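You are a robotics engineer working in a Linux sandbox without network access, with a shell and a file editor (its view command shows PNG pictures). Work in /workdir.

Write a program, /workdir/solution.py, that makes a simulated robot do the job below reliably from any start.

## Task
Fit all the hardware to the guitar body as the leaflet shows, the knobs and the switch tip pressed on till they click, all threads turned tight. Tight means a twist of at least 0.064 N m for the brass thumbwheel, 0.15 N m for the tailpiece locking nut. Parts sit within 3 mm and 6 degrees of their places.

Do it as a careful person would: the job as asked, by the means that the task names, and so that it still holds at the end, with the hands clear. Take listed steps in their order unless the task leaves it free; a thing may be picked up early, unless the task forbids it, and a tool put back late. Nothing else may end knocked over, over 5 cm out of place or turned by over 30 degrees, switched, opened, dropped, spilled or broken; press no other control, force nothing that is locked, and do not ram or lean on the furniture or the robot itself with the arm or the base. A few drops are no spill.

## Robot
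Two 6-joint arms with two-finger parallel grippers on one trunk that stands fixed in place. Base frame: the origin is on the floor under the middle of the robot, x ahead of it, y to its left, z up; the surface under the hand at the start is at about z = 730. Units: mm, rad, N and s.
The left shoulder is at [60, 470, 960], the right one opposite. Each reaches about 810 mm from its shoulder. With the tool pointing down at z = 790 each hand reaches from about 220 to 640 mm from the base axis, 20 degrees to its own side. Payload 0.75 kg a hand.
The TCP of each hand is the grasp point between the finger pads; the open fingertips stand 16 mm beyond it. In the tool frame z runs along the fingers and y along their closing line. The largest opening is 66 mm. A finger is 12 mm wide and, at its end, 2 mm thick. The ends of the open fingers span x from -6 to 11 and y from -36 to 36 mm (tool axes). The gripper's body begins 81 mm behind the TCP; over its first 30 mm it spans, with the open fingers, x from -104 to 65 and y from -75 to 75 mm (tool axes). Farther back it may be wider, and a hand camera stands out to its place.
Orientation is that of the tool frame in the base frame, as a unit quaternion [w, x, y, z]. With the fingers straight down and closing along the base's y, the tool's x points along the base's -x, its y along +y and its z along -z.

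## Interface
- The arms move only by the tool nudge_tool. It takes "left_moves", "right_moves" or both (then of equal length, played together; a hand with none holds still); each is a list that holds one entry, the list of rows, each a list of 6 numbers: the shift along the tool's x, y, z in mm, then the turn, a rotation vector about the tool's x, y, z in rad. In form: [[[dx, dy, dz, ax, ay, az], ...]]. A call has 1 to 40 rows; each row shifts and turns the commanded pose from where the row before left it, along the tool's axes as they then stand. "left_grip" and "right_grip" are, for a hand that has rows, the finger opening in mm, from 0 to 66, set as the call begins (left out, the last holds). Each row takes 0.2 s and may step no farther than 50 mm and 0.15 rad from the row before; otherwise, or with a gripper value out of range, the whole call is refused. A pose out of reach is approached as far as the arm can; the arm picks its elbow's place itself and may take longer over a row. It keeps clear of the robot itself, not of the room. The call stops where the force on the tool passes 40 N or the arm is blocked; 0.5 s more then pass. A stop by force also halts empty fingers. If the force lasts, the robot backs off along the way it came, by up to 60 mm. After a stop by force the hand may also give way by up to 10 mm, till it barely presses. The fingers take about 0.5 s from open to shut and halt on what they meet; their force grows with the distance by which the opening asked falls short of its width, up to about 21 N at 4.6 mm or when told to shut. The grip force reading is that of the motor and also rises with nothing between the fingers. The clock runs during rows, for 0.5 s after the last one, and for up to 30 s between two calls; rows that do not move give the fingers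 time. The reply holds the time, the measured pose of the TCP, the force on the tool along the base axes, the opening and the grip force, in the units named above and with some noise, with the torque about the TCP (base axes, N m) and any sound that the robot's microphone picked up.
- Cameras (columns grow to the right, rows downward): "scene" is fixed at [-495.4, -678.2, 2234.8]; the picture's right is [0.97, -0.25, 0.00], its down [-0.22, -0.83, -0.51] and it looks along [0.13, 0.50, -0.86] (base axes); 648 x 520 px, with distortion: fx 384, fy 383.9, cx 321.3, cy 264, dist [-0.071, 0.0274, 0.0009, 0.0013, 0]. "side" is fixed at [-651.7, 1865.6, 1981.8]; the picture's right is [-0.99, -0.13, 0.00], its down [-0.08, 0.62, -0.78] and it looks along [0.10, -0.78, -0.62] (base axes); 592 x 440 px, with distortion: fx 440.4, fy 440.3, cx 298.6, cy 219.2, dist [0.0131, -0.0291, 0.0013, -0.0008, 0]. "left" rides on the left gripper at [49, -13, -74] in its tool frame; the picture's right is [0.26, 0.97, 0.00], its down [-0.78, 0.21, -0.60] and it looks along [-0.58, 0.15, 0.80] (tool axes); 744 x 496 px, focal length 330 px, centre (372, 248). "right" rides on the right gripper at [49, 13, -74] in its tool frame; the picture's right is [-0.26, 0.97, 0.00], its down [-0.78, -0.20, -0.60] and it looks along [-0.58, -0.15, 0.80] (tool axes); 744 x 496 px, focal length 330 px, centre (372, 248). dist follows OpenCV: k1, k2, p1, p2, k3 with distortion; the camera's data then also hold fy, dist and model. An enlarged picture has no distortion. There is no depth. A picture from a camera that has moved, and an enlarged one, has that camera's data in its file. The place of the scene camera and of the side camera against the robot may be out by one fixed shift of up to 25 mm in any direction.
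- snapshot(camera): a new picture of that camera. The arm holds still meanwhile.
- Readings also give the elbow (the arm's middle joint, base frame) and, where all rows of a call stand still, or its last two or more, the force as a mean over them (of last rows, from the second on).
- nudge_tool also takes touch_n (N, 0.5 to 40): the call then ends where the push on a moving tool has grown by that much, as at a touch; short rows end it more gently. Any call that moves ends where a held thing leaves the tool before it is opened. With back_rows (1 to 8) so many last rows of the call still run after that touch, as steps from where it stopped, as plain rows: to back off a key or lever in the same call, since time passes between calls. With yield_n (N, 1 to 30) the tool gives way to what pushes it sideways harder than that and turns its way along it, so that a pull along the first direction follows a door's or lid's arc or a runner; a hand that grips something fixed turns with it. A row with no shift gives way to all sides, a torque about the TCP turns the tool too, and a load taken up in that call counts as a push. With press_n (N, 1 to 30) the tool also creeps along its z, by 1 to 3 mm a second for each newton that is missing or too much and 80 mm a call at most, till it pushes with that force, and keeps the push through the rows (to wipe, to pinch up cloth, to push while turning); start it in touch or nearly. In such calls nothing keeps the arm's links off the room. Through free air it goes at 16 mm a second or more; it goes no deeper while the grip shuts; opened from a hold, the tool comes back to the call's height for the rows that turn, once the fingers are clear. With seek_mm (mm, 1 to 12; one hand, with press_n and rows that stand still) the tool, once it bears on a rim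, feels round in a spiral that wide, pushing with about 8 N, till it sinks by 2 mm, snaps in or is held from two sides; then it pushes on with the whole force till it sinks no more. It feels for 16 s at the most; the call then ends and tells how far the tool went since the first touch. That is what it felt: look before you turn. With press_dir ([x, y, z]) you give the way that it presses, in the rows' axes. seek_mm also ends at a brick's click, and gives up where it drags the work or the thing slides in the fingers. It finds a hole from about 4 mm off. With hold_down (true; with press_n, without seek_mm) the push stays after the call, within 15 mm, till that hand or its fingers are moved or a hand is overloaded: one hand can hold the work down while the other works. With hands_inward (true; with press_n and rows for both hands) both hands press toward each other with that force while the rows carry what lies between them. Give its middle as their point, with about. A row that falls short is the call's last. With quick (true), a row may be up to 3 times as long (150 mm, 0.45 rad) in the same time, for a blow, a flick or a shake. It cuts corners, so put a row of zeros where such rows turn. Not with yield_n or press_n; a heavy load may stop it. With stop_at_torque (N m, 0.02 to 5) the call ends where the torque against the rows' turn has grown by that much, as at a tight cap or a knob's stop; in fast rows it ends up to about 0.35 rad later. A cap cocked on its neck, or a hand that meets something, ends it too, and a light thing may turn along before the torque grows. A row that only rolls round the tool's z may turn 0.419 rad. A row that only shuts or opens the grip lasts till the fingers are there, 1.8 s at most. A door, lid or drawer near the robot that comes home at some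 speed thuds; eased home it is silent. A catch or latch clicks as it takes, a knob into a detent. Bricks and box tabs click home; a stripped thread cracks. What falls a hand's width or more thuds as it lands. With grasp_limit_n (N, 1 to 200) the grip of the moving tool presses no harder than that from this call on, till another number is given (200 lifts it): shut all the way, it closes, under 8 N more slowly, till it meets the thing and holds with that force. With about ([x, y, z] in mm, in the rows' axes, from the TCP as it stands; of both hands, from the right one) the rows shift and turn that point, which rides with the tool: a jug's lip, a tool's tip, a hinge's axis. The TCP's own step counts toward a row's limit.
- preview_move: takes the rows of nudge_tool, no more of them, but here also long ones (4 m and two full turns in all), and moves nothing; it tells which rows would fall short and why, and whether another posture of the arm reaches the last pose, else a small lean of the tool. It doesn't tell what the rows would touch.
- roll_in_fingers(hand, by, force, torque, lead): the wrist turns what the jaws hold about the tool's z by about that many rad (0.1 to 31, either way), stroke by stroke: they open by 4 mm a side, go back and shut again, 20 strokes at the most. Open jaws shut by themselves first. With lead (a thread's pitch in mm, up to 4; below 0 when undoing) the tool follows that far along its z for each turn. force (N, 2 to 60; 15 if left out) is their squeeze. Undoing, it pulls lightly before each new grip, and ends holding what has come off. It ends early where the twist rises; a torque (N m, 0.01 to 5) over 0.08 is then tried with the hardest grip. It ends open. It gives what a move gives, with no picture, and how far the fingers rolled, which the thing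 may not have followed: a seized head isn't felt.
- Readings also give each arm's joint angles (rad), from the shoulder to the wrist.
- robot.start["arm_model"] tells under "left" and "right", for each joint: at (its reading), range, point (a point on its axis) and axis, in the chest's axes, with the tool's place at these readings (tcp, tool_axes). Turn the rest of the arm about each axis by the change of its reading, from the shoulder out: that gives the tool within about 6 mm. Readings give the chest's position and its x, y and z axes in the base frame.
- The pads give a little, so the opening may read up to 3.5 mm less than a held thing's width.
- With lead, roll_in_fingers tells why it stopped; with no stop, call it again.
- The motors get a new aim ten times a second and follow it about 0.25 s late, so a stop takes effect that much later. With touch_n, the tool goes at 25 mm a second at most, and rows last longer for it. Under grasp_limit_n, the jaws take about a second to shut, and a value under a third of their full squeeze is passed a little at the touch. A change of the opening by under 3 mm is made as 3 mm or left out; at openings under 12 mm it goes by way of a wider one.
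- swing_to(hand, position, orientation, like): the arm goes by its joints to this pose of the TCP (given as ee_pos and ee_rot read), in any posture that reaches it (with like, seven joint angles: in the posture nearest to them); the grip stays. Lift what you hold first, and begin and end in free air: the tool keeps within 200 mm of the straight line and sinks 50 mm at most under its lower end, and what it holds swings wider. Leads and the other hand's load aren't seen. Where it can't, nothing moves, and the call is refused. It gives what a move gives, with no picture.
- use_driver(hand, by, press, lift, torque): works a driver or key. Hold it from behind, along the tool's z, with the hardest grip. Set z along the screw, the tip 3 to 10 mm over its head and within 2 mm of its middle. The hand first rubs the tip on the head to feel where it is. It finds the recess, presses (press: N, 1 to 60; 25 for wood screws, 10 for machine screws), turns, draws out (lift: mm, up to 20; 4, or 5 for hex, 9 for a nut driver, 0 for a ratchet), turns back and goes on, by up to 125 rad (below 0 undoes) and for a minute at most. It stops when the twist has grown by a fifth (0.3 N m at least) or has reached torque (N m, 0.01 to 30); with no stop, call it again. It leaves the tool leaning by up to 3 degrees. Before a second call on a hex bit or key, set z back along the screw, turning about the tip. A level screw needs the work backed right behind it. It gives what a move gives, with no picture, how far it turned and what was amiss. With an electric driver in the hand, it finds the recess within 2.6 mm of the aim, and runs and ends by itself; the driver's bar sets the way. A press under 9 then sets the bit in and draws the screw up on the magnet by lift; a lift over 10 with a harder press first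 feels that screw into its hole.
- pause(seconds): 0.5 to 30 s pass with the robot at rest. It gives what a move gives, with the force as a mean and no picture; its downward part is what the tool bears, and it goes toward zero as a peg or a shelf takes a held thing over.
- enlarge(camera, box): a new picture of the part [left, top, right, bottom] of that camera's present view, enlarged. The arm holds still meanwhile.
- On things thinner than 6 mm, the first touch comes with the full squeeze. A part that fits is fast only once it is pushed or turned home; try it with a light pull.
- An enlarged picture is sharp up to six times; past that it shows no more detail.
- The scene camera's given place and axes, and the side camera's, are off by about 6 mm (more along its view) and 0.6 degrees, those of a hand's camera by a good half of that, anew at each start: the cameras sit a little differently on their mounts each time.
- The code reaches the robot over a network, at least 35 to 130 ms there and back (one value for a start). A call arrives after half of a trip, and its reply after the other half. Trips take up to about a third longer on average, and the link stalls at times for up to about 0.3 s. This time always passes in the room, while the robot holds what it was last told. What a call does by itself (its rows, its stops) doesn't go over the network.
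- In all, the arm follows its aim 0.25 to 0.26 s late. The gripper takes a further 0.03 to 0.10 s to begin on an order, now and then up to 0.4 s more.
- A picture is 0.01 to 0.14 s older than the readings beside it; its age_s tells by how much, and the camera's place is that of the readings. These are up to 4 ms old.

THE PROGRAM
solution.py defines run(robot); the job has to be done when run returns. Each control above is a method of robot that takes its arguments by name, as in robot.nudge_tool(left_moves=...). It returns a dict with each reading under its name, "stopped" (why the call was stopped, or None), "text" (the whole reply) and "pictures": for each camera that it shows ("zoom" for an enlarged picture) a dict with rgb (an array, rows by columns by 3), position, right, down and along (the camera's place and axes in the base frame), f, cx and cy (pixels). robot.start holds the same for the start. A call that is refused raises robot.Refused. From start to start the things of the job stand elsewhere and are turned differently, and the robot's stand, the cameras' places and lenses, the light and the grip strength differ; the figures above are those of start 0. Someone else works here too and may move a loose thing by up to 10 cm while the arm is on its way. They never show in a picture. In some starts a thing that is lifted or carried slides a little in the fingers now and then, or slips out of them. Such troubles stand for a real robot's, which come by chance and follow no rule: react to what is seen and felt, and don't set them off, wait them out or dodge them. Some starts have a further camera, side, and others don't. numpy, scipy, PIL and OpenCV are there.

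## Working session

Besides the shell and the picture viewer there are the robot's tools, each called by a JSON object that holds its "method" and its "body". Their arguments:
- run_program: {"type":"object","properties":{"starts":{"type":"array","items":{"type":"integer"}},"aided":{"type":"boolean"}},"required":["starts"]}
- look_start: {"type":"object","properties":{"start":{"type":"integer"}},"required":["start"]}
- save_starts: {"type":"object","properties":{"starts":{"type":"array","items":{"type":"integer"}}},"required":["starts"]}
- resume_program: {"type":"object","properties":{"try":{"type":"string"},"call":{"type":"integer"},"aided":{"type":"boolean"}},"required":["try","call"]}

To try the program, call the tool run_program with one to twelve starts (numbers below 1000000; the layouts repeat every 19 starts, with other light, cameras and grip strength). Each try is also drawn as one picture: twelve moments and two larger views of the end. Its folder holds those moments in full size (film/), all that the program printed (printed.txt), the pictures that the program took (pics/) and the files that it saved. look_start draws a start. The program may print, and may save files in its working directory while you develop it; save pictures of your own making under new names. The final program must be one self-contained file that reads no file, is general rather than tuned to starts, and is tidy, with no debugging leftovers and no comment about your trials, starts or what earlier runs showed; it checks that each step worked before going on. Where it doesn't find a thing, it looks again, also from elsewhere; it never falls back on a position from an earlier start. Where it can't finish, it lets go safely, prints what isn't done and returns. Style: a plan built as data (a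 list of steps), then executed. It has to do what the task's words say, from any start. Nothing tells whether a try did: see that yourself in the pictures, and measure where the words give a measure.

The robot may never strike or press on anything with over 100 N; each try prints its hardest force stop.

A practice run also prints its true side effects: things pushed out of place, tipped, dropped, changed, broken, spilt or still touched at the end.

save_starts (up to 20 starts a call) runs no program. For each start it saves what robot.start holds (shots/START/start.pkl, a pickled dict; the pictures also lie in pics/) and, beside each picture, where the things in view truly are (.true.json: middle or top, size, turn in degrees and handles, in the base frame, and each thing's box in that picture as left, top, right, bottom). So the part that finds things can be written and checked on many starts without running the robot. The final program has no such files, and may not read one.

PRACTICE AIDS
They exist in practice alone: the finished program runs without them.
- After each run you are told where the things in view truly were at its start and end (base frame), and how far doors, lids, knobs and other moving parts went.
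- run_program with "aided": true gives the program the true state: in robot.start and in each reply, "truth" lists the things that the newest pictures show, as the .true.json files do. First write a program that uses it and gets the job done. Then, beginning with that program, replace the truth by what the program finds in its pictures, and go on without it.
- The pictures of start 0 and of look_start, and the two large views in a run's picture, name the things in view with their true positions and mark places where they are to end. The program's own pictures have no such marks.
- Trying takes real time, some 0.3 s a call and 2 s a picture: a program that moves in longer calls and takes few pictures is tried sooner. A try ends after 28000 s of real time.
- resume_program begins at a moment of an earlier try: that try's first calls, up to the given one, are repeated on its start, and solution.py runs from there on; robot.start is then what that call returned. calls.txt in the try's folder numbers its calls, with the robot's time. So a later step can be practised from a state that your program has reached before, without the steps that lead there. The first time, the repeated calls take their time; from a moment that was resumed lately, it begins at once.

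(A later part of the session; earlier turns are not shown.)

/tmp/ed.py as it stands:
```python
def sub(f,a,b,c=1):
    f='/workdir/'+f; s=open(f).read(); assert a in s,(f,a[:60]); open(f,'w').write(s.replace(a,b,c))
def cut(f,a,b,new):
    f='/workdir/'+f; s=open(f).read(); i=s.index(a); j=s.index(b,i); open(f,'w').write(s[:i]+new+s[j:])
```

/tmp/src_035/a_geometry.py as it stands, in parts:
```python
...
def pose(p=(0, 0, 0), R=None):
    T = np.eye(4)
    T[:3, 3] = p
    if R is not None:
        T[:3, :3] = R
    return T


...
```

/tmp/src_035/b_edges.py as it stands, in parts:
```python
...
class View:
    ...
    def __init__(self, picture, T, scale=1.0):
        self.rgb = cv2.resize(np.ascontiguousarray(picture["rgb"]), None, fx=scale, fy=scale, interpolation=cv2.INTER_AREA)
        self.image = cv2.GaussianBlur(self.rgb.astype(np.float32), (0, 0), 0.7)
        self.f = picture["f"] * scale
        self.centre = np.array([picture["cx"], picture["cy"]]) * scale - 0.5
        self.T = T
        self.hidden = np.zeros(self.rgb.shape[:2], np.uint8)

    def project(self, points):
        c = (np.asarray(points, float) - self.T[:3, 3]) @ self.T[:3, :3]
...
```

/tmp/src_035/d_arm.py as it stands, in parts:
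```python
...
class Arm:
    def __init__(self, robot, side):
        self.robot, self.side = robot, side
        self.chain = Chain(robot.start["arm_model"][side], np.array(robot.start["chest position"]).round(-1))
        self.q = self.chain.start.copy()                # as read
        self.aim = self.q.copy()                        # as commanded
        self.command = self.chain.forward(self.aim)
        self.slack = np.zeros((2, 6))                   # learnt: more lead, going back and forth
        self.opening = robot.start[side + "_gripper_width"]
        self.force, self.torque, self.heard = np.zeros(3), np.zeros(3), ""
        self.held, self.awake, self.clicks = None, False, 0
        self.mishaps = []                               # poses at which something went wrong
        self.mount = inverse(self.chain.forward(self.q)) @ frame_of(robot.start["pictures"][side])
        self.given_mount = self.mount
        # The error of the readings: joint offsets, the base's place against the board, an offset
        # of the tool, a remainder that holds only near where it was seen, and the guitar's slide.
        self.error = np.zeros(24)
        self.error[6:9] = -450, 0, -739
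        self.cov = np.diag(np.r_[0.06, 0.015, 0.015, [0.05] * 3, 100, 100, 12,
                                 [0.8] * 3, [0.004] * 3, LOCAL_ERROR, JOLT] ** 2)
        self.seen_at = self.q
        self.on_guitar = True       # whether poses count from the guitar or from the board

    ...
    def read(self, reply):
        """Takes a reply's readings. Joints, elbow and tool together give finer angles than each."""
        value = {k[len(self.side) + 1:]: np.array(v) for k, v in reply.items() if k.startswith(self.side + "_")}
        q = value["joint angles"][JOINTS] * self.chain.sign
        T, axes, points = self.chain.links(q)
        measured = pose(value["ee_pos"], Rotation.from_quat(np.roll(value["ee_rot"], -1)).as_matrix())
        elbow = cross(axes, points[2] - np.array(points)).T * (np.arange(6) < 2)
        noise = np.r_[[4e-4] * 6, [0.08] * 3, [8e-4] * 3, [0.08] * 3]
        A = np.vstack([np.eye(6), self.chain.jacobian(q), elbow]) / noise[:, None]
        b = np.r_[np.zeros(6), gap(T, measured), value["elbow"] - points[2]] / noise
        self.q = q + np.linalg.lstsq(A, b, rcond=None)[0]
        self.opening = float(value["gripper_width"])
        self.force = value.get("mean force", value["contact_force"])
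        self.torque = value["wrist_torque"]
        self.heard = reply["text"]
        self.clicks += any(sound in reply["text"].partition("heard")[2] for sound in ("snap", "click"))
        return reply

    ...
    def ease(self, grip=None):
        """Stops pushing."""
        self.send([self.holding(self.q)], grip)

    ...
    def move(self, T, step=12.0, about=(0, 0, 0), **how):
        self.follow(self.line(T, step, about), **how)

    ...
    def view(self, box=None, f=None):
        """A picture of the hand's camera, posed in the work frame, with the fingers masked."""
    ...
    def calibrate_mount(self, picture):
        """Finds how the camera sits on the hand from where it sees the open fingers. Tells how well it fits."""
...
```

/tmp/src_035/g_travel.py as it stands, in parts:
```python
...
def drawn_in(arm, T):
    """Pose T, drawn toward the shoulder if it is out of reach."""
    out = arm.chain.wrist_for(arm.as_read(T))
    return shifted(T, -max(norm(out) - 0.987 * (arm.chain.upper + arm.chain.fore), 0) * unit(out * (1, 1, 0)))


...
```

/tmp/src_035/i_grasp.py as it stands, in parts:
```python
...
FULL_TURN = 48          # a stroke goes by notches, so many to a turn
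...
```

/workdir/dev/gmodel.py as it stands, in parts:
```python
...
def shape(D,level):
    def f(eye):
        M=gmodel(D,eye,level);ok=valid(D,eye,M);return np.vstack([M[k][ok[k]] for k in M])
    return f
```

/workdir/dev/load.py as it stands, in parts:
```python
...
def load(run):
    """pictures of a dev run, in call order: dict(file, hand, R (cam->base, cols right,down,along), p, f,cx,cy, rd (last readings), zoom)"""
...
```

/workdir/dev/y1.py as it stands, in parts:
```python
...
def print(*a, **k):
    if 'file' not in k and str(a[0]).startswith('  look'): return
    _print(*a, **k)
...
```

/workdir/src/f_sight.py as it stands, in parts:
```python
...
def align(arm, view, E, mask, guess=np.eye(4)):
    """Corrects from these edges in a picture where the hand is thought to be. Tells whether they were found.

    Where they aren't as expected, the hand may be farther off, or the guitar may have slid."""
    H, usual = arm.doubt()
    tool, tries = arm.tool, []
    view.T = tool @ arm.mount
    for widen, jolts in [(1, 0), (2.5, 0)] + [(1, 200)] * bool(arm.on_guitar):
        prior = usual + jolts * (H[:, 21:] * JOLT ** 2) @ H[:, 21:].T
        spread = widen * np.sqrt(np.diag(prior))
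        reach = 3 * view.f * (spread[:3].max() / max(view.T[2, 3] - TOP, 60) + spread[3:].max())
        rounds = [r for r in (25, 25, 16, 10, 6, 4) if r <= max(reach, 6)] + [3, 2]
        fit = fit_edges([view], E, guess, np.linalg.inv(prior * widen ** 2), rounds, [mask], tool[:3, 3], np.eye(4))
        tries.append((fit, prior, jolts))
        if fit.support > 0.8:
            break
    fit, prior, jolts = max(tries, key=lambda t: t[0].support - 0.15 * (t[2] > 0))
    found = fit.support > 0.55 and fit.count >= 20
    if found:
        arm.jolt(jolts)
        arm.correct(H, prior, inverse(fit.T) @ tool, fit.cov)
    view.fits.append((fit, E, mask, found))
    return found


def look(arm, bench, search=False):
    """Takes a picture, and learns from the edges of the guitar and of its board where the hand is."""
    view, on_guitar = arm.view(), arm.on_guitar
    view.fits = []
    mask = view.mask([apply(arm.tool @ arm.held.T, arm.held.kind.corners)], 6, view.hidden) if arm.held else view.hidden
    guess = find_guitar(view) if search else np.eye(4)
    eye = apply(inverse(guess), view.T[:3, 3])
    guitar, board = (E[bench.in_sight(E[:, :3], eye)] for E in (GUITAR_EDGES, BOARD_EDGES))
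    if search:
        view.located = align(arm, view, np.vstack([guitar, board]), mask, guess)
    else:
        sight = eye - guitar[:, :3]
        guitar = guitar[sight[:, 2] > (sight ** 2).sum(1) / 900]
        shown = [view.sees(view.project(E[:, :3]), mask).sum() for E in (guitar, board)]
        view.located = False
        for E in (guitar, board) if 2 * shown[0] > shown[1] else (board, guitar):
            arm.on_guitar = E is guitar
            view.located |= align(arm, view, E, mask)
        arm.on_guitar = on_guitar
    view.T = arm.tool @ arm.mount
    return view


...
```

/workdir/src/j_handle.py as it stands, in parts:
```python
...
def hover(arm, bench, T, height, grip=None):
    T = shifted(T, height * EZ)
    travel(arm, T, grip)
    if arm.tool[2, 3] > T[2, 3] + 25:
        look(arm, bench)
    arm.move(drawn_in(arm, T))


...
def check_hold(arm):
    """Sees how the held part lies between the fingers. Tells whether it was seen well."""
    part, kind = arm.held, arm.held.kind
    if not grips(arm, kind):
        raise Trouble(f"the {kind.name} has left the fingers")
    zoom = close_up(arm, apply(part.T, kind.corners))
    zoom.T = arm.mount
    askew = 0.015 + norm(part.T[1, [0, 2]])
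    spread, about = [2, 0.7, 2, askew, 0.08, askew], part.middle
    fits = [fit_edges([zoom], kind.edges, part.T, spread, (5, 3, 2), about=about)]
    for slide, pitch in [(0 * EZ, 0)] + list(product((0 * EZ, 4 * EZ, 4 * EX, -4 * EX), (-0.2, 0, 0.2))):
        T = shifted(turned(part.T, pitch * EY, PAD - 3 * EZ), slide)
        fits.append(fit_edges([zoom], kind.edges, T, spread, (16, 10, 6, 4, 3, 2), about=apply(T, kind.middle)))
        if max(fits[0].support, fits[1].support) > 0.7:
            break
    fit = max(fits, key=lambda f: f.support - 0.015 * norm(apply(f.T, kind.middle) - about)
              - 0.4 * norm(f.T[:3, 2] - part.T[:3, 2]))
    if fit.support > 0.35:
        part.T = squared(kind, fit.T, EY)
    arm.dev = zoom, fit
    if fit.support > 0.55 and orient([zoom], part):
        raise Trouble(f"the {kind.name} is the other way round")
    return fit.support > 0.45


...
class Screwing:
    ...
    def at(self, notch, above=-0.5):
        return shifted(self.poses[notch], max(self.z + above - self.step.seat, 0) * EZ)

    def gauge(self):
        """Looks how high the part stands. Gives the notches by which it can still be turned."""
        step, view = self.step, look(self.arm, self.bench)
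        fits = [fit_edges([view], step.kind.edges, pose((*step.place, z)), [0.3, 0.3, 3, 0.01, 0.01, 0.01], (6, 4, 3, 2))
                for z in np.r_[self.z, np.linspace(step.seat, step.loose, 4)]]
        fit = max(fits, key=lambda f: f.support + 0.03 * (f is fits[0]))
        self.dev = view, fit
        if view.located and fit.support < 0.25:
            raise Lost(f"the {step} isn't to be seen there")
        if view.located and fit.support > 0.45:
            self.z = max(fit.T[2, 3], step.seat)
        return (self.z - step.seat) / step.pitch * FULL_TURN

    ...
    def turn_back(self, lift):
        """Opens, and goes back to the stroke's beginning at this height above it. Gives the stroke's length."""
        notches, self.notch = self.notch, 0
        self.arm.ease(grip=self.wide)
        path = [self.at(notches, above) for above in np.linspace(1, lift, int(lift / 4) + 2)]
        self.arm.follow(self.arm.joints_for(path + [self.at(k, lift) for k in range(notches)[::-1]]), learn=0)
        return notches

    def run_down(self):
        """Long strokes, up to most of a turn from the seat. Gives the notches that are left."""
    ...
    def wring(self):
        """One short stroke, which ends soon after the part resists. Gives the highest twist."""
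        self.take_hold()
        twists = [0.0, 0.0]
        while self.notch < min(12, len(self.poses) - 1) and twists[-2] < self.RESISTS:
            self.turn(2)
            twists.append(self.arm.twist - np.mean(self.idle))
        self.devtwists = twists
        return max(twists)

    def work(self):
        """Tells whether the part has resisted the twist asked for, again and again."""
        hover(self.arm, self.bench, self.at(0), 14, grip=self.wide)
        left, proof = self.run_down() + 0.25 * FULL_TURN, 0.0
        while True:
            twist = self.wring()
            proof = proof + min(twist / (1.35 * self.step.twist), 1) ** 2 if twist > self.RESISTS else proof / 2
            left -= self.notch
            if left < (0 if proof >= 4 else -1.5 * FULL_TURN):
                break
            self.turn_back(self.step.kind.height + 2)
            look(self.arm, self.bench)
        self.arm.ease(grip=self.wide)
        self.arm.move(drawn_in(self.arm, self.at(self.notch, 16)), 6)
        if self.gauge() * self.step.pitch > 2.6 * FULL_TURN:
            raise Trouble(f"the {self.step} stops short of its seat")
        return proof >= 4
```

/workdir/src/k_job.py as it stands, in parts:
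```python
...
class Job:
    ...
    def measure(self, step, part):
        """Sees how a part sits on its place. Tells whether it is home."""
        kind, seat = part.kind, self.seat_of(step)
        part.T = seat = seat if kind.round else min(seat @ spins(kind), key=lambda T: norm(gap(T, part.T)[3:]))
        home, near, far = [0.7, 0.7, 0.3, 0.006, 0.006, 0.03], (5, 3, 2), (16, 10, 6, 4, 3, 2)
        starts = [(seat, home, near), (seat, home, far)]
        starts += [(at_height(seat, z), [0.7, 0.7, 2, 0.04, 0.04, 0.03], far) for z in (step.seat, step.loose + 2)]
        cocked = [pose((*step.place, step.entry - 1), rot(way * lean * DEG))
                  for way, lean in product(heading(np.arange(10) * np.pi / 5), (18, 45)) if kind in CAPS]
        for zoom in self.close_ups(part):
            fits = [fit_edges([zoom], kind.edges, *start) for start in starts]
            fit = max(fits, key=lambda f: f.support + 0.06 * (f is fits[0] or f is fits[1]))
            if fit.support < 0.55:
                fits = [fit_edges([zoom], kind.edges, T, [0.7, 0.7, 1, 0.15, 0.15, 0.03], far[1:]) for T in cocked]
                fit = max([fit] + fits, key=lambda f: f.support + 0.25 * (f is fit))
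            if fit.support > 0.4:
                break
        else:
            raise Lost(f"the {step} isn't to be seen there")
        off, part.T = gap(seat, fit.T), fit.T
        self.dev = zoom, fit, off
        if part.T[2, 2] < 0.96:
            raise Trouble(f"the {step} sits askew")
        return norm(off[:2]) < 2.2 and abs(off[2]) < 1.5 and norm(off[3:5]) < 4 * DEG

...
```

```bash
cd /workdir; cat src/h_find.py src/i_grasp.py
```

```text
# ----------------------------------------------------------------------------
# Recognising loose parts in pictures.
# ----------------------------------------------------------------------------
CELL = 1.25
HOLE = 0.05     # contrast by which a hole shows
ON_SIDE = about_axis(1, np.pi / 2)
LEANS = np.array([np.eye(3)] + [rot(heading(a * np.pi / 6) * t * DEG) for t in range(4, 45, 4) for a in np.arange(12.0)])


def fixtures():
    """Where things are that pass for small parts: pins, rests, and the edges of guitar and bench."""
    found = np.ones(MAP_SIZE, np.float32)
    paint(found, np.array([(-197, -485), (LEAFLET_X - 20, -485), (LEAFLET_X - 20, 480), (-197, 480)]), 0)
    for xy in POSTS + STUDS + VOLUME_POTS + TONE_POTS + [SWITCH] + PEGS:
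        paint(found, circle((*xy, 0), 7), 1)
    for x, y, length, width in BARS:
        paint(found, rounded_box(length + 16, width + 16, 1)[0] + (x, y, 0), 1)
    for point in binding(400)[0]:
        paint(found, circle(point, 4), 1)
    return found


FIXTURES = fixtures()


def settled(kind, middle, axes, ground):
    """The pose, with about these axes, in which a part with its middle over this place lies lowest."""
    axes = LEANS @ axes
    skin = (kind.skin - kind.middle) @ np.swapaxes(axes, 1, 2)
    level = (height_at(ground, skin + middle) - skin[..., 2]).max(1)
    best = int((level + 0.6 * (np.arange(len(level)) > 0)).argmin())
    return pose(np.r_[middle[:2], level[best]] - axes[best] @ kind.middle, axes[best])


def fit_part(views, kind, T, ground, reaches):
    """Fits a resting part to the views. It is free to lean where the ground under it isn't flat."""
    middle = apply(T, kind.middle)
    uneven = np.ptp(height_at(ground, apply(T, kind.skin))) > 1
    lean = 0.1 if uneven else 0.01
    masks = [behind_guitar(view) if middle[2] < FLOOR else view.hidden for view in views]
    fit = fit_edges(views, kind.edges, T, [4, 4, 2 if uneven else 0.3 if kind.round else 0.7, lean, lean, 0.25], reaches, masks, middle)
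    return Part(kind, fit.T, merit=(fit.support + fit.worst) / 2 * min(1.0, 0.6 + 0.6 * fit.seen))


def behind_guitar(view):
    mask, outline = view.hidden.copy(), np.c_[BINDING, np.full(len(BINDING), TOP)]
    if view.depth(outline).min() > 5:
        cv2.fillPoly(mask, [np.clip(view.project(outline), -2e4, 2e4).round().astype(np.int32)], 1)
    return mask


def colours(views, points, normals):
    """The colours of points of a surface, in each view that faces them."""
    found = [np.zeros((0, 3))]
    for view in views:
        uv = view.project(points)
        found.append(view.sample(uv[None])[0][view.sees(uv) & ((unit(view.T[:3, 3] - points) * normals).sum(1) > 0.2)])
    return np.vstack(found)


def shade(views, part):
    """Whether a knob is white or black: its top may glare, so the darker of its skin tells."""
    kind, R = part.kind, part.T[:3, :3]
    wall = colours(views, apply(part.T, kind.points + kind.middle), kind.normals @ R.T)
    top = colours(views, apply(part.T, 0.7 * kind.points + 2 * kind.middle), R[:, 2])
    dark = min([np.median(c.mean(1)) for c in (wall, top) if len(c) > 5], default=128)
    return "black" if dark < 72 else "white"


def overlap(a, b, margin=0):
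    """How much two parts cover each other from above, as a share of the smaller."""
    boxes = [apply(p.T, p.kind.corners + margin * np.tile(p.kind.normals, (2, 1))) for p in (a, b)]
    boxes = [cv2.convexHull(box[:, :2].astype(np.float32)) for box in boxes]
    return cv2.intersectConvexConvex(*boxes)[0] / min(cv2.contourArea(box) for box in boxes)


# -- From afar: matching outlines from above

def doubled(x, y):
    """Directions as unit vectors of twice their angle, so that opposite ones are alike."""
    return unit(np.stack([(x * x - y * y).sum(-1), (2 * x * y).sum(-1)], -1))


def edge_map(view, level):
    """The picture's edges as if they lay at this level, seen from above; and the map's corner."""
    eye = view.T[:3, 3]
    low = np.maximum(eye[:2] - (eye[2] - level), (-250, -510))
    high = np.minimum(eye[:2] + (eye[2] - level), (LEAFLET_X, 510))
    x, y = np.meshgrid(*[np.arange(a, max(b, a + 160), CELL) for a, b in zip(low, high)], indexing="ij")
    uv = view.project(np.dstack([x, y, np.full_like(x, level)]))
    seen = view.sees(uv.reshape(-1, 2), behind_guitar(view) if level < FLOOR else None, 5).reshape(x.shape)
    across, along = np.gradient(view.sample(uv), axis=(0, 1))
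    size = np.sqrt((across ** 2 + along ** 2).sum(-1))
    found = doubled(across, along) * (np.clip((size - 3) / 9, 0, 1) * seen)[..., None]
    return cv2.GaussianBlur(found.astype(np.float32), (0, 0), 0.8), np.r_[low, level]


def outlines(kind):
    """The ways a part may lie: its yaws, its axes, its outline from above, and the height of that."""
    yield range(0, 180, 180 if kind.round else 6), np.eye(3), np.vstack([kind.ring, kind.marks]), kind.height
    if kind in CAPS:
        yield range(0, 180, 20), ON_SIDE, rim(kind.height, kind.width, 1.0, (0, 0, 0), step=1.2), kind.width / 2


def guesses(view, found, corner, kind, ground):
    """Poses at which a part's outline matches an edge map best."""
    eye, half = view.T[:3, 3], int(kind.length * 0.62 / CELL) + 3
    for yaws, face, outline, height in outlines(kind):
        scale = (eye[2] - corner[2]) / (eye[2] - corner[2] + 8 - height)
        yaws, scores = about_axis(2, np.array(yaws) * DEG), []
        for yaw in yaws:
            E = moved(outline, pose(R=yaw))
            pattern = np.zeros((2 * half + 1, 2 * half + 1, 2), np.float32)
            np.add.at(pattern, tuple(np.round(E[:, :2] * scale / CELL).astype(int).T + half),
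                      doubled(E[:, 6:7], E[:, 7:8]) / len(E))
            scores.append(cv2.matchTemplate(found, pattern, cv2.TM_CCORR))
        best, which = np.max(scores, axis=0), np.argmax(scores, axis=0)
        peaks = np.argwhere((best == cv2.dilate(best, np.ones((9, 9)))) & (best > 0.26))
        for i, j in sorted(peaks, key=lambda p: -best[tuple(p)])[:24 if kind.round else 3]:
            place = corner + CELL * np.array([i + half, j + half, 0])
            axes, above, middle = yaws[which[i, j]] @ face, kind.middle * (face is not ON_SIDE), place
            for _ in range(2):
                T = settled(kind, middle, axes, ground)
                top = apply(T, kind.middle + above)[2]
                middle = eye + (place - eye) * (top - eye[2]) / (place[2] - eye[2]) - T[:3, :3] @ above
            if abs(top - corner[2]) < 24:
                yield settled(kind, middle, axes, ground)


def recognise(views, bench, known=(), levels=(8,)):
    """The parts that these views show besides the known ones. Large ones come first, and hide small ones."""
    ground, parts = bench.heights(loose=False), list(known)
    maps = [(view, *edge_map(view, level)) for view in views for level in levels]
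    for kinds, least in (([SURROUND, PICKUP, TAILPIECE, BRIDGE], 0.5), ([SHIM], 0.5), ([KNOB, WHEEL, NUT, TIP], 0.25)):
        tried, fitted = [], []
        for (view, found, corner), kind in product(maps, kinds):
            for T in guesses(view, found, corner, kind, ground):
                guess = Part(kind, T)
                if any(overlap(guess, p) > 0.4 for p in parts if norm(p.middle - guess.middle) < 70) or any(
                        p.kind is kind and norm(p.middle - guess.middle) < 2 and abs(p.T[:3, 2] @ T[:3, 2]) > 0.98
                        and abs(p.T[:3, 0] @ T[:3, 0]) > 0.98 for p in tried):
                    continue
                tried.append(guess)
                near = [v for v in views if v is view or (v.sees(v.project([guess.middle]))[0]
                                                          and unit(v.T[:3, 3] - guess.middle)[2] > 0.65)]
                part = fit_part(near, kind, T, ground, (6, 4, 2))
                if 0.15 < part.merit < 0.5 and len(near) > 1:
                    part.merit = max(part.merit, 0.75 * fit_part([view], kind, part.T, ground, (3, 2)).merit)
                if part.merit > least and not is_false(near, part) and not is_fixture(part):
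                    part.colour = shade(near, part) if kind is KNOB else ""
                    fitted.append(part)
        for part in sorted(fitted, key=rank, reverse=True):
            if all(overlap(part, p) < 0.25 for p in parts):
                parts.append(part)
    return parts[len(known):]


def is_false(views, part):
    """Whether a supposed part has the colour of something else."""
    kind = part.kind
    if abs(part.T[2, 2]) > 0.7:
        face = kind.points * (0.93 if kind is SURROUND else 0.55) + (1 + np.sign(part.T[2, 2])) * kind.middle
        inside = colours(views, apply(part.T, face), EZ)
    else:
        normals = kind.normals @ part.T[:3, :3].T
        upper = normals[:, 2] > 0.5
        inside = colours(views, apply(part.T, kind.points[upper] + kind.middle), normals[upper])
    if not len(inside):
        return True
    red, green, blue = inside.T / (inside.mean(1) + 20)
    teal, warm = np.mean((green + blue) / 2 - red > 0.23) > 0.6, np.median(red - blue) > 0.31
    holes = [sign or 0 for sign in hole_signs(views, part)] if kind in (WHEEL, NUT) else [0, 0]
    if kind is WHEEL and holes[1] < HOLE:
        return True
    mirrors = kind in (NUT, BRIDGE, TAILPIECE) and (part.merit > 0.55 or max(holes) > 4 * HOLE)
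    return not mirrors and (teal or kind in CAPS and warm)


def is_fixture(part):
    return part.kind in CAPS and height_at(FIXTURES, part.middle) > 0


def rank(part):
    """Of two readings of one thing, the one that explains more edges is the likelier."""
    return part.merit + 0.004 * part.kind.width + 0.15 * (part.kind is WHEEL)


# -- From near: trying every way a small part may lie at a place

def slid(views, kind, T, reach):
    """Pose T, slid over the ground to where the part's edges match the views best, and how well."""
    ticks = np.arange(-reach, reach + 0.1, 0.75)
    shifts, score = np.array(list(product(ticks, ticks, [0]))), 0
    for view in views:
        eye = apply(inverse(T), view.T[:3, 3])
        E = moved(kind.edges(eye, 0.6), T)
        E = E[::len(E) // 60 + 1]
        normal = in_picture(view, E)[1] * 0.55 * view.f / norm(eye)
        uv = view.project(E[:, :3] + shifts[:, None])
        slope = view.sample(uv + normal) - view.sample(uv - normal)
        seen = view.sees(uv.reshape(-1, 2)).reshape(uv.shape[:2])
        score = score + np.where(seen, np.minimum(strength(slope, E[None, :, 9:12]), 24) / 24, 0.3).mean(1) / len(views)
    return shifted(T, shifts[score.argmax()]), score.max()


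def identify(views, middle, ground):
    """The small part that close views show near a place."""
    starts = []
    for kind in (KNOB, WHEEL, NUT, TIP):
        ways = [np.eye(3)] + [about_axis(2, a * DEG) @ ON_SIDE for a in range(0, 180, 15) if kind in CAPS]
        poses = [settled(kind, middle, axes, ground) for axes in ways]
        for out in heading(np.arange(6) * np.pi / 3):
            T = settled(kind, middle + 4 * out, np.eye(3), ground)
            poses += [T] * all(norm(gap(T, other)[2:] * (0.03, 1, 1, 0)) > 0.1 for other in poses)
        found = sorted((slid(views, kind, T, 6) for T in poses), key=lambda pair: -pair[1])
        for T, _ in found[:3]:
            axes = np.eye(3) if T[2, 2] > 0.6 else about_axis(2, np.arctan2(T[1, 2], T[0, 2])) @ ON_SIDE
            starts += [(kind, T), (kind, settled(kind, apply(T, kind.middle), axes, ground))]
    parts = [fit_part(views, kind, T, ground, (8, 5, 3, 2)) for kind, T in starts]
    part = max((p for p in parts if p.kind is not WHEEL or not is_false(views, p)), key=rank)
    part.colour = shade(views, part) if part.kind is KNOB else ""
    return part


def hole_signs(views, part, squarely=0.33):
    """For a cap's lower and upper end: how much its middle stands out as a hole; None if not seen."""
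    kind, signs = part.kind, []
    out = heading(np.arange(24) * np.pi / 12)
    for z, way in ((0, -1), (kind.height, 1)):
        found = []
        for view, shift in product(views, grid(-1, 1, -1, 1, 0.5)):
            sight = view.T[:3, 3] - part.middle
            uv = np.array([view.project(apply(part.T, out * r + z * EZ)) for r in (0.6 * kind.bore, kind.bore + 1.3)])
            uv += shift * view.f / norm(sight)
            seen = view.sees(uv[0]) & view.sees(uv[1])
            if way * unit(sight) @ part.T[:3, 2] > squarely and seen.sum() > 16:
                inner, outer = view.sample(uv)[:, seen]
                contrast = (inner - outer) @ unit(np.median(inner - outer, axis=0))
                found.append(np.percentile(contrast, 25) / (norm(np.median(outer, axis=0)) + 40))
        signs.append(max(found, default=None))
    return signs


def orient(views, part):
    """Turns a cap's pose over if its hole shows to be at the other end. Tells whether it did."""
    if part.kind not in CAPS:
        return False
    lower, upper = hole_signs(views, part, 0.55 if part.oriented else 0.33)
    if part.oriented:
        wrong = upper is not None and upper > 2.5 * HOLE + (lower or 0)
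    else:
        wrong = (HOLE if lower is None else lower) < (HOLE if upper is None else upper)
        part.oriented = (lower is None) != (upper is None) or max(lower or 0, upper or 0) > HOLE
    if wrong:
        part.T = part.T @ pose(part.kind.height * EZ, about_axis(0, np.pi))
    return wrong


# ----------------------------------------------------------------------------
# Planning how to hold a part, and where to set it down if one hold won't bring it home.
# ----------------------------------------------------------------------------
HOVER = 32.0            # a hand takes its last look from this far above a part
GAPS = (16, 10, 6)      # how much wider than a part the fingers open, as there is room
MOVE_COST = 2.0
FULL_TURN = 48          # a stroke goes by notches, so many to a turn


def side_hold(tilt, low):
    """The tool's pose on an upright part, with the fingers' lowest corner this far up its side."""
    R = pointing(0, tilt)
    anchor = R @ (PAD_X + 3.9 * np.tanh(tilt / 0.5), 0, FINGER_END)
    lowest = min((R @ (PAD_X + 4.9 * s, 0, FINGER_END))[2] for s in PAIR)
    return pose((-anchor[0], 0, low - lowest), R)


def poke(tilt):
    """The tool's pose with the lowest corner of the shut fingers on a point."""
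    R = pointing(0, tilt)
    return pose(-min((R @ (PAD_X + 4.6 * s, 0, FINGER_END) for s in PAIR), key=lambda p: p[2]), R)


def backed_off(poses):
    """The tool's poses from which it takes its last look before it goes to these."""
    return poses_of(poses[..., :3, 3] + HOVER * unit(EZ - poses[..., :3, 2]), poses[..., :3, :3])


def cap_hold(kind, tilt, depth):
    """The tool's pose on a cap, from any side, with the fingers' ends this far past its middle."""
    R = pointing(0, tilt)
    return pose(kind.middle + np.cos(tilt) * EZ - R @ (PAD_X, 0, FINGER_END - depth), R)


def holds(kind):
    """The ways to hold a part, as poses of the tool in its frame, and what each costs."""
    if kind in CAPS:
        found = [(cap_hold(kind, a * DEG, depth), cost)
                 for a in range(-180, 180, 5) for depth, cost in ((5.5, 0), (3.5, 0.15), (1.5, 0.45))]
    else:
        found = [(side_hold(a * DEG, kind.low - deeper), cost)
                 for a in range(-50, 51, 5) for deeper, cost in ((4, 0), (0, 0.4))]
    return map(np.array, zip(*found))


def spins(kind):
    """The turns about its upright axis that leave a part as it is."""
    return poses_of(np.zeros(3), about_axis(2, np.arange(0, 360, 15 if kind.round else 180) * DEG))


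def squared(kind, T, across):
    """A round part's pose, spun about its axis so that its y points across."""
    x = cross(across, T[:3, 2])
    if not kind.round or norm(x) < 0.03:
        return T
    return pose(T[:3, 3], np.c_[unit(x), cross(T[:3, 2], unit(x)), T[:3, 2]])


class Space:
    """The room that the things on the bench leave to a hand that works on a part."""

    def __init__(self, bench, part, width=None):
        self.width = part.kind.width if width is None else width
        self.ground, self.fussy = bench.heights(part), part.kind is TIP
        self.near, self.far = widened(self.ground, 1), widened(self.ground, 13)

    def clearance(self, poses, points, heights):
        points = carried(poses, points)
        return (points[..., 2] - height_at(heights, points)).min(-1)

    def finger_costs(self, poses):
        """For each gap, what it costs to bring the fingers to these poses and to open them so."""
        costs, clear = [], self.clearance(poses, finger_points(self.width), self.near)
        for k, extra in enumerate(GAPS[::-1]):
            clear = np.minimum(clear, self.clearance(poses, finger_points(self.width + extra), self.near))
            costs.append(np.where(clear > -2, 1.5 * short_of(clear, 0.6), np.inf) + (0.9, 0.3, 0)[k])
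        return np.array(costs[::-1])

    def opening(self, T):
        return self.width + GAPS[self.finger_costs(T).argmin()]

    def costs(self, arm, poses):
        """How awkward these poses of the tool are for an arm; infinite where it can't take them."""
        shape, poses = poses.shape[:-2], poses.reshape(-1, 4, 4)
        costs = np.full(len(poses), np.inf)
        index = np.flatnonzero((abs(poses[:, 2, 1]) < 0.5) & (poses[:, 2, 2] < -0.55))
        room = np.minimum(arm.room(poses[index]), arm.room(pose(HOVER * EZ) @ poses[index]))
        index, room = index[room > -0.1], room[room > -0.1]
        room = np.minimum(room, arm.room(backed_off(poses[index])) + 0.05)
        index, room = index[room > -0.1], room[room > -0.1]
        body = self.clearance(poses[index], BODY_POINTS, self.far)
        index, room, body = index[body > 1], room[body > 1], body[body > 1]
        R = poses[index, :3, :3]
        steep = -R[:, 2] @ arm.mount[:3, 2]     # a shallow view tells distances badly
        costs[index] = (self.finger_costs(poses[index]).min(0) + 1.5 * short_of(room, 0.25) + 20 * short_of(room, 0)
                        + 0.03 * short_of(body, 20) + 0.3 * short_of(body, 7) + 10 * R[:, 2, 1] ** 2
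                        + 2.2 * (1 + R[:, 2, 2]) + 0.4 * (1 - steep) + 4 * self.fussy * short_of(steep, 0.6))
        for T in arm.mishaps:
            apart = ((poses[index] - T)[:, :3] ** 2 / (0.15, 0.15, 0.15, 50 ** 2)).sum((1, 2))
            costs[index] += 1.2 * np.exp(-apart)
        return costs.reshape(shape)

    def stages(self, kind):
        """Poses in which a part can be set down on the guitar or the board, and what each costs."""
        free = sum(cv2.distanceTransform((self.ground == z).astype(np.uint8), cv2.DIST_L2, 3) for z in (0, TOP))
        ways = [about_axis(2, a * DEG) for a in range(0, 180, 180 if kind.round else 15)]
        if kind in CAPS:
            ways += [about_axis(2, a * DEG) @ ON_SIDE for a in range(0, 360, 20)] + [about_axis(0, np.pi)]
        found = []
        while (room := free.max() - kind.width / 2) > (12 if kind.round else 2):
            cell = np.unravel_index(free.argmax(), free.shape)
            place = np.r_[MAP_CORNER + cell, self.ground[cell]]
            paint(free, circle(place, 45 if kind.round else 22), 0)
            for R in ways:
                lies = abs(R[2, 2]) < 0.5
                T = pose(place + EZ * (kind.width if lies else kind.height) / 2 - R @ kind.middle, R)
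                under, beside = (height_at(self.ground, apply(T, p)) - place[2]
                                 for p in (0.75 * kind.points, kind.points + 6 * kind.normals))
                if not under.any() and beside.max() <= 0:
                    found.append((T, 0.3 * lies + 0.5 * (place[2] < TOP) + 0.02 * (1 + lies) * short_of(room, 25)))
        return found


def best_stop(arm, space, stops, costs):
    """The cheapest of these poses for the part that an arm holds, spun as suits it best; and its index.

    Where none will do as the part is held, it goes back to where it came from."""
    poses = stops[:, None] @ spins(arm.held.kind)
    total = space.costs(arm, poses @ inverse(arm.held.T)) + costs[:, None]
    best = np.unravel_index(total.argmin(), total.shape)
    return (arm.held.origin, None) if np.isinf(total[best]) else (poses[best], best[0])


class Route:
    """The cheapest way for a part from where it lies to its seat: which arm takes it first, and how."""

    def __init__(self, arms, bench, part, seat):
        self.kind, self.space = part.kind, Space(bench, part)
        self.plan(arms, part, [(seat, 0)])
        if self.cost > 2 * MOVE_COST + 0.5:
            self.plan(arms, part, [(seat, 0)] + self.space.stages(part.kind))
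        if np.isinf(self.cost):
            raise Trouble(f"no hand can bring the {part.kind.name} at {part.middle.round()} to its place")

    def plan(self, arms, part, stops):
        stops, stop_costs = map(np.array, zip(*stops))
        ways, way_costs = holds(self.kind)
        ways = spins(self.kind) @ ways[:, None]
        costs = np.array([[self.space.costs(arm, T @ ways).min(1) for arm in arms] for T in stops])
        self.stops, self.rest = stops, np.r_[0, np.full(len(stops) - 1, np.inf)]
        for _ in range(4):
            onward = (costs + self.rest[:, None, None]).min(0) + way_costs + MOVE_COST
            self.rest[1:] = ((costs + onward).min((1, 2)) + stop_costs)[1:]
        # A long part at the end of the reach may be taken with the pads a little askew to its sides.
        skews = np.array([0] if self.kind.round else range(-12, 13, 2)) * DEG
        start = squared(self.kind, part.T, cross(EZ, part.T[:3, 2]))
        start = np.array([turned(start, a * start[:3, 0], part.middle) @ ways for a in skews])
        total = (np.array([self.space.costs(arm, start) for arm in arms]) + onward[:, None, :, None]
                 + (1.5 * (skews != 0) + 12 * abs(skews))[:, None, None])
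        first = np.unravel_index(total.argmin(), total.shape)
        self.cost, self.arm, self.tool = total[first], arms[first[0]], start[first[1:]]

    def next_stop(self):
        """Where the part that is now held goes: its pose there, and whether that is its seat."""
        T, index = best_stop(self.arm, self.space, self.stops, self.rest)
        return T, index == 0


def stroke(arms, space, part, lows):
    """The arm and the tool's poses, in order, of the longest sweep that turns a part down its thread."""
    turns = poses_of(np.zeros(3), about_axis(2, -2 * np.pi * np.arange(2 * FULL_TURN) / FULL_TURN))
    best = 0, None, None
    for arm, tilt, low in product(arms, range(-35, 46, 5), lows):
        poses = pose(part.T[:3, 3]) @ turns @ side_hold(tilt * DEG, low)
        costs, q = space.costs(arm, poses), arm.joints_for(poses)
        room = arm.chain.room(q)
        fine = (costs < 3) & (space.finger_costs(poses)[:2].min(0) < 1) & (abs(q - np.roll(q, 1, axis=0)).max(1) < 0.35)
        for least in (0.02, 0.12, 0.22):
            for first, last in np.flatnonzero(np.diff(np.r_[0, fine & (room > least), 0])).reshape(-1, 2):
                cost = costs[first:last].mean() + 0.2 * (low - lows[0]) + short_of(room[first], 0.3)
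                worth = min(last - first, 30) ** 0.5 / (1 + cost) + 1e-3 * (last - first)
                if last - first > 4 and worth > best[0]:
                    best = worth, arm, poses[first:last]
    if best[1] is None:
        raise Trouble(f"no hand can turn the {part.kind.name}")
    return best[1:]
```

```bash
cd /workdir; cat dev/build.sh; cat /tmp/ed.py; cp -r src /tmp/src_041
cat > /tmp/e1.py <<'EOF'
exec(open('/tmp/ed.py').read())
# dev hooks are marked and stripped from the clean build
sub('src/k_job.py', "        self.dev = zoom, fit, off\n", "        self.dev = zoom, fit, off  # dev\n")
sub('src/j_handle.py', "    arm.dev = zoom, fit\n", "    arm.dev = zoom, fit  # dev\n")
sub('src/j_handle.py', "        self.dev = view, fit\n", "        self.dev = view, fit  # dev\n")
sub('src/j_handle.py', "        self.devtwists = twists\n", "        self.devtwists = twists  # dev\n")
sub('src/f_sight.py', "    view.fits.append((fit, E, mask, found))\n", "    view.fits.append((fit, E, mask, found))  # dev\n")
sub('src/f_sight.py', "    view.fits = []\n", "    view.fits = []  # dev\n")
sub('src/f_sight.py', "        view.located = False\n", "")
sub('src/b_edges.py', "        self.hidden = np.zeros(self.rgb.shape[:2], np.uint8)\n", "        self.hidden = np.zeros(self.rgb.shape[:2], np.uint8)\n        self.located = False        # whether T was borne out by what the picture shows\n")
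sub('src/d_arm.py', """        self.force, self.torque, self.heard = np.zeros(3), np.zeros(3), ""\n""", "        self.torque = np.zeros(3)\n        self.force = np.zeros(3)  # dev\n")
sub('src/d_arm.py', """        self.force = value.get("mean force", value["contact_force"])\n""", """        self.force = value.get("mean force", value["contact_force"])  # dev\n""")
sub('src/d_arm.py', """        self.heard = reply["text"]\n""", "")
sub('src/d_arm.py', "        self.given_mount = self.mount\n", "        self.given_mount, self.open_view = self.mount, None\n")
# wringing
cut('src/j_handle.py', "    def work(self):", "        self.arm.ease(grip=self.wide)\n        self.arm.move(drawn_in(self.arm, self.at(self.notch, 16))", '''    def work(self):
        """Screws the part down and wrings it till the fingers have slipped on it time and again: the more
        often, the less the twist is above the one asked for. Tells whether that twist was felt."""
        hover(self.arm, self.bench, self.at(0), 14, grip=self.wide)
        left, proof = self.run_down() + 0.25 * FULL_TURN, 0.0
        while True:
            twist = self.wring()
            proof = proof + min(twist / self.step.twist, 2.1) ** 2 if twist > self.RESISTS else proof / 2
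            left -= self.notch
            if left < (0 if proof >= 17 else -2.5 * FULL_TURN):
                break
            self.turn_back(self.step.kind.height + 2)
            look(self.arm, self.bench)
''')
sub('src/j_handle.py', "        return proof >= 4\n", "        return proof >= 7\n")
EOF
python3 /tmp/e1.py; grep -n "def work" -A 22 src/j_handle.py; grep -n "\.force\|\.heard" src/*.py
```

```text
#!/bin/bash
# build.sh [dev scripts]: concatenates src (+ dev logging + scripts) into solution.py
cd /workdir
if [ -n "$1" ]; then (cat src/*.py dev/devlog.py; cd dev; cat "$@") > solution.py; else cat src/*.py > solution.py; fi
python3 -m py_compile solution.py && wc -l solution.py
def sub(f,a,b,c=1):
    f='/workdir/'+f; s=open(f).read(); assert a in s,(f,a[:60]); open(f,'w').write(s.replace(a,b,c))
def cut(f,a,b,new):
    f='/workdir/'+f; s=open(f).read(); i=s.index(a); j=s.index(b,i); open(f,'w').write(s[:i]+new+s[j:])
267:    def work(self):
268-        """Screws the part down and wrings it till the fingers have slipped on it time and again: the more
269-        often, the less the twist is above the one asked for. Tells whether that twist was felt."""
270-        hover(self.arm, self.bench, self.at(0), 14, grip=self.wide)
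271-        left, proof = self.run_down() + 0.25 * FULL_TURN, 0.0
272-        while True:
273-            twist = self.wring()
274-            proof = proof + min(twist / self.step.twist, 2.1) ** 2 if twist > self.RESISTS else proof / 2
275-            left -= self.notch
276-            if left < (0 if proof >= 17 else -2.5 * FULL_TURN):
277-                break
278-            self.turn_back(self.step.kind.height + 2)
279-            look(self.arm, self.bench)
280-        self.arm.ease(grip=self.wide)
281-        self.arm.move(drawn_in(self.arm, self.at(self.notch, 16)), 6)
282-        if self.gauge() * self.step.pitch > 2.6 * FULL_TURN:
283-            raise Trouble(f"the {self.step} stops short of its seat")
284-        return proof >= 7
285-
286-
src/d_arm.py:113:        self.force = np.zeros(3)  # dev
src/d_arm.py:190:        self.force = value.get("mean force", value["contact_force"])  # dev
```

```bash
cd /workdir; cat dev/lib.py dev/rl.py | head -90; ls dev; ls shots | head -30
```

```text
import sys,glob,os
sys.path.insert(0,'/workdir/dev')
from load import *
for f in sorted(glob.glob('/workdir/src/*.py')): exec(compile(open(f).read(),f,'exec'))
np.set_printoptions(precision=2,suppress=True,linewidth=200)
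def mkview(v,T=None):
    return View(dict(rgb=img(v),f=v['f'],cx=v['cx'],cy=v['cy']),pose(v['p'],Rotation.from_matrix(v['R']).as_matrix()) if T is None else T)
def draw(view,E,im=None,col=(0,255,0),sc=1,mask=None):
    if im is None:
        im=view.rgb[:,:,::-1].copy()
        if sc!=1: im=cv2.resize(im,None,fx=sc,fy=sc,interpolation=cv2.INTER_CUBIC)
    uv=view.project(E[:,:3]);ok=view.sees(uv,mask)&(view.depth(E[:,:3])>20)
    for p in uv[ok]: cv2.circle(im,tuple(int(x) for x in ((p+0.5)*sc-0.5)*16),16,col,-1,cv2.LINE_AA,4)
    return im
def tile(ims,cols,out='/workdir/pics/m.png',w=None):
    if w: ims=[cv2.resize(i,(w,int(w*i.shape[0]/i.shape[1])),interpolation=cv2.INTER_AREA) for i in ims]
    H=max(i.shape[0] for i in ims);W=max(i.shape[1] for i in ims)
    ims=[cv2.copyMakeBorder(i,0,H-i.shape[0],0,W-i.shape[1],cv2.BORDER_CONSTANT) for i in ims]
    while len(ims)%cols: ims.append(ims[0]*0)
    cv2.imwrite(out,np.vstack([np.hstack(ims[i:i+cols]) for i in range(0,len(ims),cols)]))
from lib import *
def getlog(run):
    d=glob.glob(f'/workdir/runs/{run}*')[0];return d,pickle.load(open(d+'/log.pkl','rb'))
def getview(d,n,scale=1.0):
    f=[p for p in sorted(glob.glob(f"{d}/pics/*.png"),key=lambda p:int(os.path.basename(p).split('_')[0])) if not os.path.basename(p).startswith('000_')][n['pic']-1]
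    im=cv2.imread(f)[:,:,::-1]
    if 'shape' in n: im=cv2.resize(im,n['shape'][1::-1],interpolation=cv2.INTER_AREA)
    v=View(dict(rgb=im,f=n['f'],cx=n['centre'][0]+.5,cy=n['centre'][1]+.5),n['mount'],scale)
    v.hidden=v.mask(finger_solids(n['opening']),v.f/130);v.T=n['T'];return v
S0=pickle.load(open('/workdir/runs/008_start11/log.pkl','rb'))[0][2]
CH={h:Chain(S0['arm_model'][h],np.array([0,0,960.])) for h in('left','right')}
D2.pkl
G0.pkl
G1.pkl
M0.pkl
TRUTH.pkl
ba0.py
ba1.py
ba2.py
base0.py
body.py
body2.py
boot.py
build.sh
c2.py
c3.py
c4.py
calls.py
cm.py
crops.py
d.sh
det.py
devlog.py
dr.py
dr2.py
dyn.py
finger.py
finger2.py
fl.py
fr.npy
fr.py
gm.py
gm2.py
gmodel.py
hs.py
jumps.py
ke.py
kin0.py
lib.py
load.py
m.py
mech.py
mont.py
outline.txt
pdims.py
pl.py
plot.py
rl.py
sid.py
sid2.py
sl.py
state_R.pkl
state_pickup.pkl
state_shim.pkl
state_wheel1.pkl
state_wheel2.pkl
state_wheel3.pkl
t1.py
t2.py
t3.py
t4.py
t5.py
t6.py
tq.py
tq2.py
truth.py
v8.pkl
x1.py
x10.py
x2.py
x20.py
x21.py
x22.py
x3.py
x4.py
x5.py
x6.py
x7.py
x8.py
x9.py
y1.py
yaw.py
0
1
10
11
12
13
14
15
16
17
18
2
3
4
5
6
7
8
9
```

```bash
cd /workdir/dev; export PYTHONPATH=$PYTHONPATH:.; ls ../runs/035_start1026 | head -30; ls ../runs/035_start1026/pics | head -8; cat ../runs/035_start1026/pics/000_left.json; cat devlog.py | head -60
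```

```text
032seen.jpg
033hold.jpg
035hold.jpg
036hold.jpg
053seen.jpg
054hold.jpg
056hold.jpg
057hold.jpg
071seen.jpg
072hold.jpg
074hold.jpg
075hold.jpg
077meas.jpg
080seen.jpg
086seen.jpg
089seen.jpg
090hold.jpg
093hold.jpg
094hold.jpg
099seen.jpg
100hold.jpg
103hold.jpg
104hold.jpg
109seen.jpg
110hold.jpg
113hold.jpg
114hold.jpg
116meas.jpg
119seen.jpg
120hold.jpg
000_left.json
000_left.png
000_right.json
000_right.png
000_scene.json
000_scene.png
000_side.json
000_side.png
{"position": [309.0, 206.2, 1110.1], "right": [-0.2545, 0.967, 0.0148], "down": [0.7844, 0.1975, 0.5879], "along": [0.5655, 0.1613, -0.8088], "f": 330.5, "cx": 372.0, "cy": 248.0, "age_s": 0.025}

# ---- DEV ONLY
import pickle, time, os, traceback
np.set_printoptions(precision=2, suppress=True, linewidth=200)
LOG = []
class Tap:
    def __init__(s, r):
        s.r = r; s.start = r.start; s.Refused = r.Refused; s.n = 0; s.pic = 0; s.t = 0
    def __getattr__(s, name):
        def f(**k):
            r = getattr(s.r, name)(**k); s.n += 1
            if name in ('snapshot', 'enlarge'): s.pic += 1
            if r.get('t'): s.t = r['t']
            LOG.append(('call', s.n, name, k, {a: b for a, b in r.items() if a != 'pictures'}))
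            return r
        return f
def note(tag, **k): LOG.append((tag, k))
def save_log(): pickle.dump(LOG, open('log.pkl', 'wb'))
def overlay(name, view, sets, sc=1):
    im = view.rgb[:, :, ::-1].copy()
    if sc != 1: im = cv2.resize(im, None, fx=sc, fy=sc, interpolation=cv2.INTER_CUBIC)
    for E, col, mask in sets:
        uv = view.project(E[:, :3]); ok = view.sees(uv, mask) & (view.depth(E[:, :3]) > 20)
        for p in uv[ok]: cv2.circle(im, tuple(int(x) for x in ((p + 0.5) * sc - 0.5) * 16), 14, col, -1, cv2.LINE_AA, 4)
    cv2.imwrite(name + '.jpg', im, [cv2.IMWRITE_JPEG_QUALITY, 90])
_follow = Arm.follow
def follow(s, path, grip=None, learn=0.2, **o):
    q0, lead = s.q.copy(), s.slack.copy(); r = _follow(s, path, grip, learn, **o)
    note('follow', side=s.side, q0=q0, path=np.array(path), q=s.q.copy(), aim=s.aim.copy(), sag=lead, learn=learn, call=s.robot.n, miss=gap(s.tool, s.tool_at(path[-1])))
    return r
Arm.follow = follow
_view = Arm.view
def view(s, box=None, f=None):
    v = _view(s, box, f); v.pic = s.robot.pic
    note('view', side=s.side, pic=v.pic, q=s.q.copy(), T=v.T.copy(), mount=s.mount, opening=s.opening, f=v.f, centre=v.centre, shape=v.rgb.shape, held=s.held and (s.held.kind.name, s.held.T.copy()), call=s.robot.n)
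    return v
Arm.view = view
_look = look
def look(arm, bench, search=False):
    T = arm.tool; v = _look(arm, bench, search)
    note('look', side=arm.side, pic=v.pic, T=v.T.copy(), tool=arm.tool, q=arm.q.copy(), step=gap(T, arm.tool), located=v.located, error=arm.error.copy(), search=search, on_guitar=arm.on_guitar)
    if not v.located or any(f.support < 0.7 and f.count > 25 for f, *_ in v.fits): overlay(f'look{v.pic:03d}', v, [(E, (0, 255, 0) if ok else (0, 0, 255), m) for f, E, m, ok in v.fits])
    return v
VERBOSE = True

def sounds(arm):
    return [l for l in arm.heard.split('\n') if not l.startswith(('left', 'right', 'chest', 't:'))]
import io
class _P(pickle.Pickler):
    def persistent_id(s, o):
        if isinstance(o, Tap): return ('robot',)
        if isinstance(o, type) and globals().get(o.__name__) is o and o.__module__ == __name__: return ('g', o.__name__)
        if isinstance(o, Kind): return ('g', [k for k, v in globals().items() if v is o][0])
def keep(name, robot, *things):
    _P(open(f'/workdir/dev/state_{name}.pkl', 'wb')).dump(things); print('KEPT', name, 'at call', robot.n)
def back(name, robot):
    class U(pickle.Unpickler):
        def persistent_load(s, i): return robot if i[0] == 'robot' else globals()[i[1]]
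    return U(open(f'/workdir/dev/state_{name}.pkl', 'rb')).load()
```

```bash
cd /workdir/dev; export PYTHONPATH=$PYTHONPATH:.; cat > t7.py <<'EOF'
from lib import *
import json
from PIL import Image
seen=set(); out=[]
for d in sorted(glob.glob('/workdir/runs/0*_start*'))+glob.glob('/workdir/shots/*'):
    s=d.split('start')[-1].split('/')[-1]
    if s in seen or not os.path.exists(d+'/pics/000_left.json'): continue
    seen.add(s)
    for side in ('left','right'):
        pic=json.load(open(f'{d}/pics/000_{side}.json')); pic['rgb']=np.array(Image.open(f'{d}/pics/000_{side}.png').convert('RGB'))
        a=Arm.__new__(Arm); a.opening=65.9; sg=1 if side=='left' else -1
        a.given_mount=pose((49,-13*sg,-74), Rotation.from_matrix(np.array([[0.26*sg,0.97,0],[-0.78,0.205*sg,-0.6],[-0.58,0.15*sg,0.8]]).T).as_matrix())
        sup=a.calibrate_mount(pic); out.append((round(sup,2),s,side,(a.mount[:3,3]-a.given_mount[:3,3]).round(1).tolist()))
out.sort(); print(len(out)); print(out[:8]); print(np.percentile([o[0] for o in out],[5,25,50,75]))
EOF
python3 t7.py
```

```text
198
[(np.float64(0.81), '351', 'right', [1.7, -1.2, -3.3]), (np.float64(0.83), '28', 'right', [1.3, 1.2, -3.9]), (np.float64(0.84), '1024', 'right', [-5.5, 0.8, 3.7]), (np.float64(0.84), '1043', 'right', [0.9, -0.7, -3.5]), (np.float64(0.84), '55', 'right', [1.3, 0.3, -2.6]), (np.float64(0.85), '1020', 'right', [-2.4, 1.6, 2.6]), (np.float64(0.85), '260', 'right', [-1.2, -4.0, 5.3]), (np.float64(0.85), '359', 'right', [-2.3, -2.2, 6.2])]
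[0.87 0.94 0.97 0.99]
```

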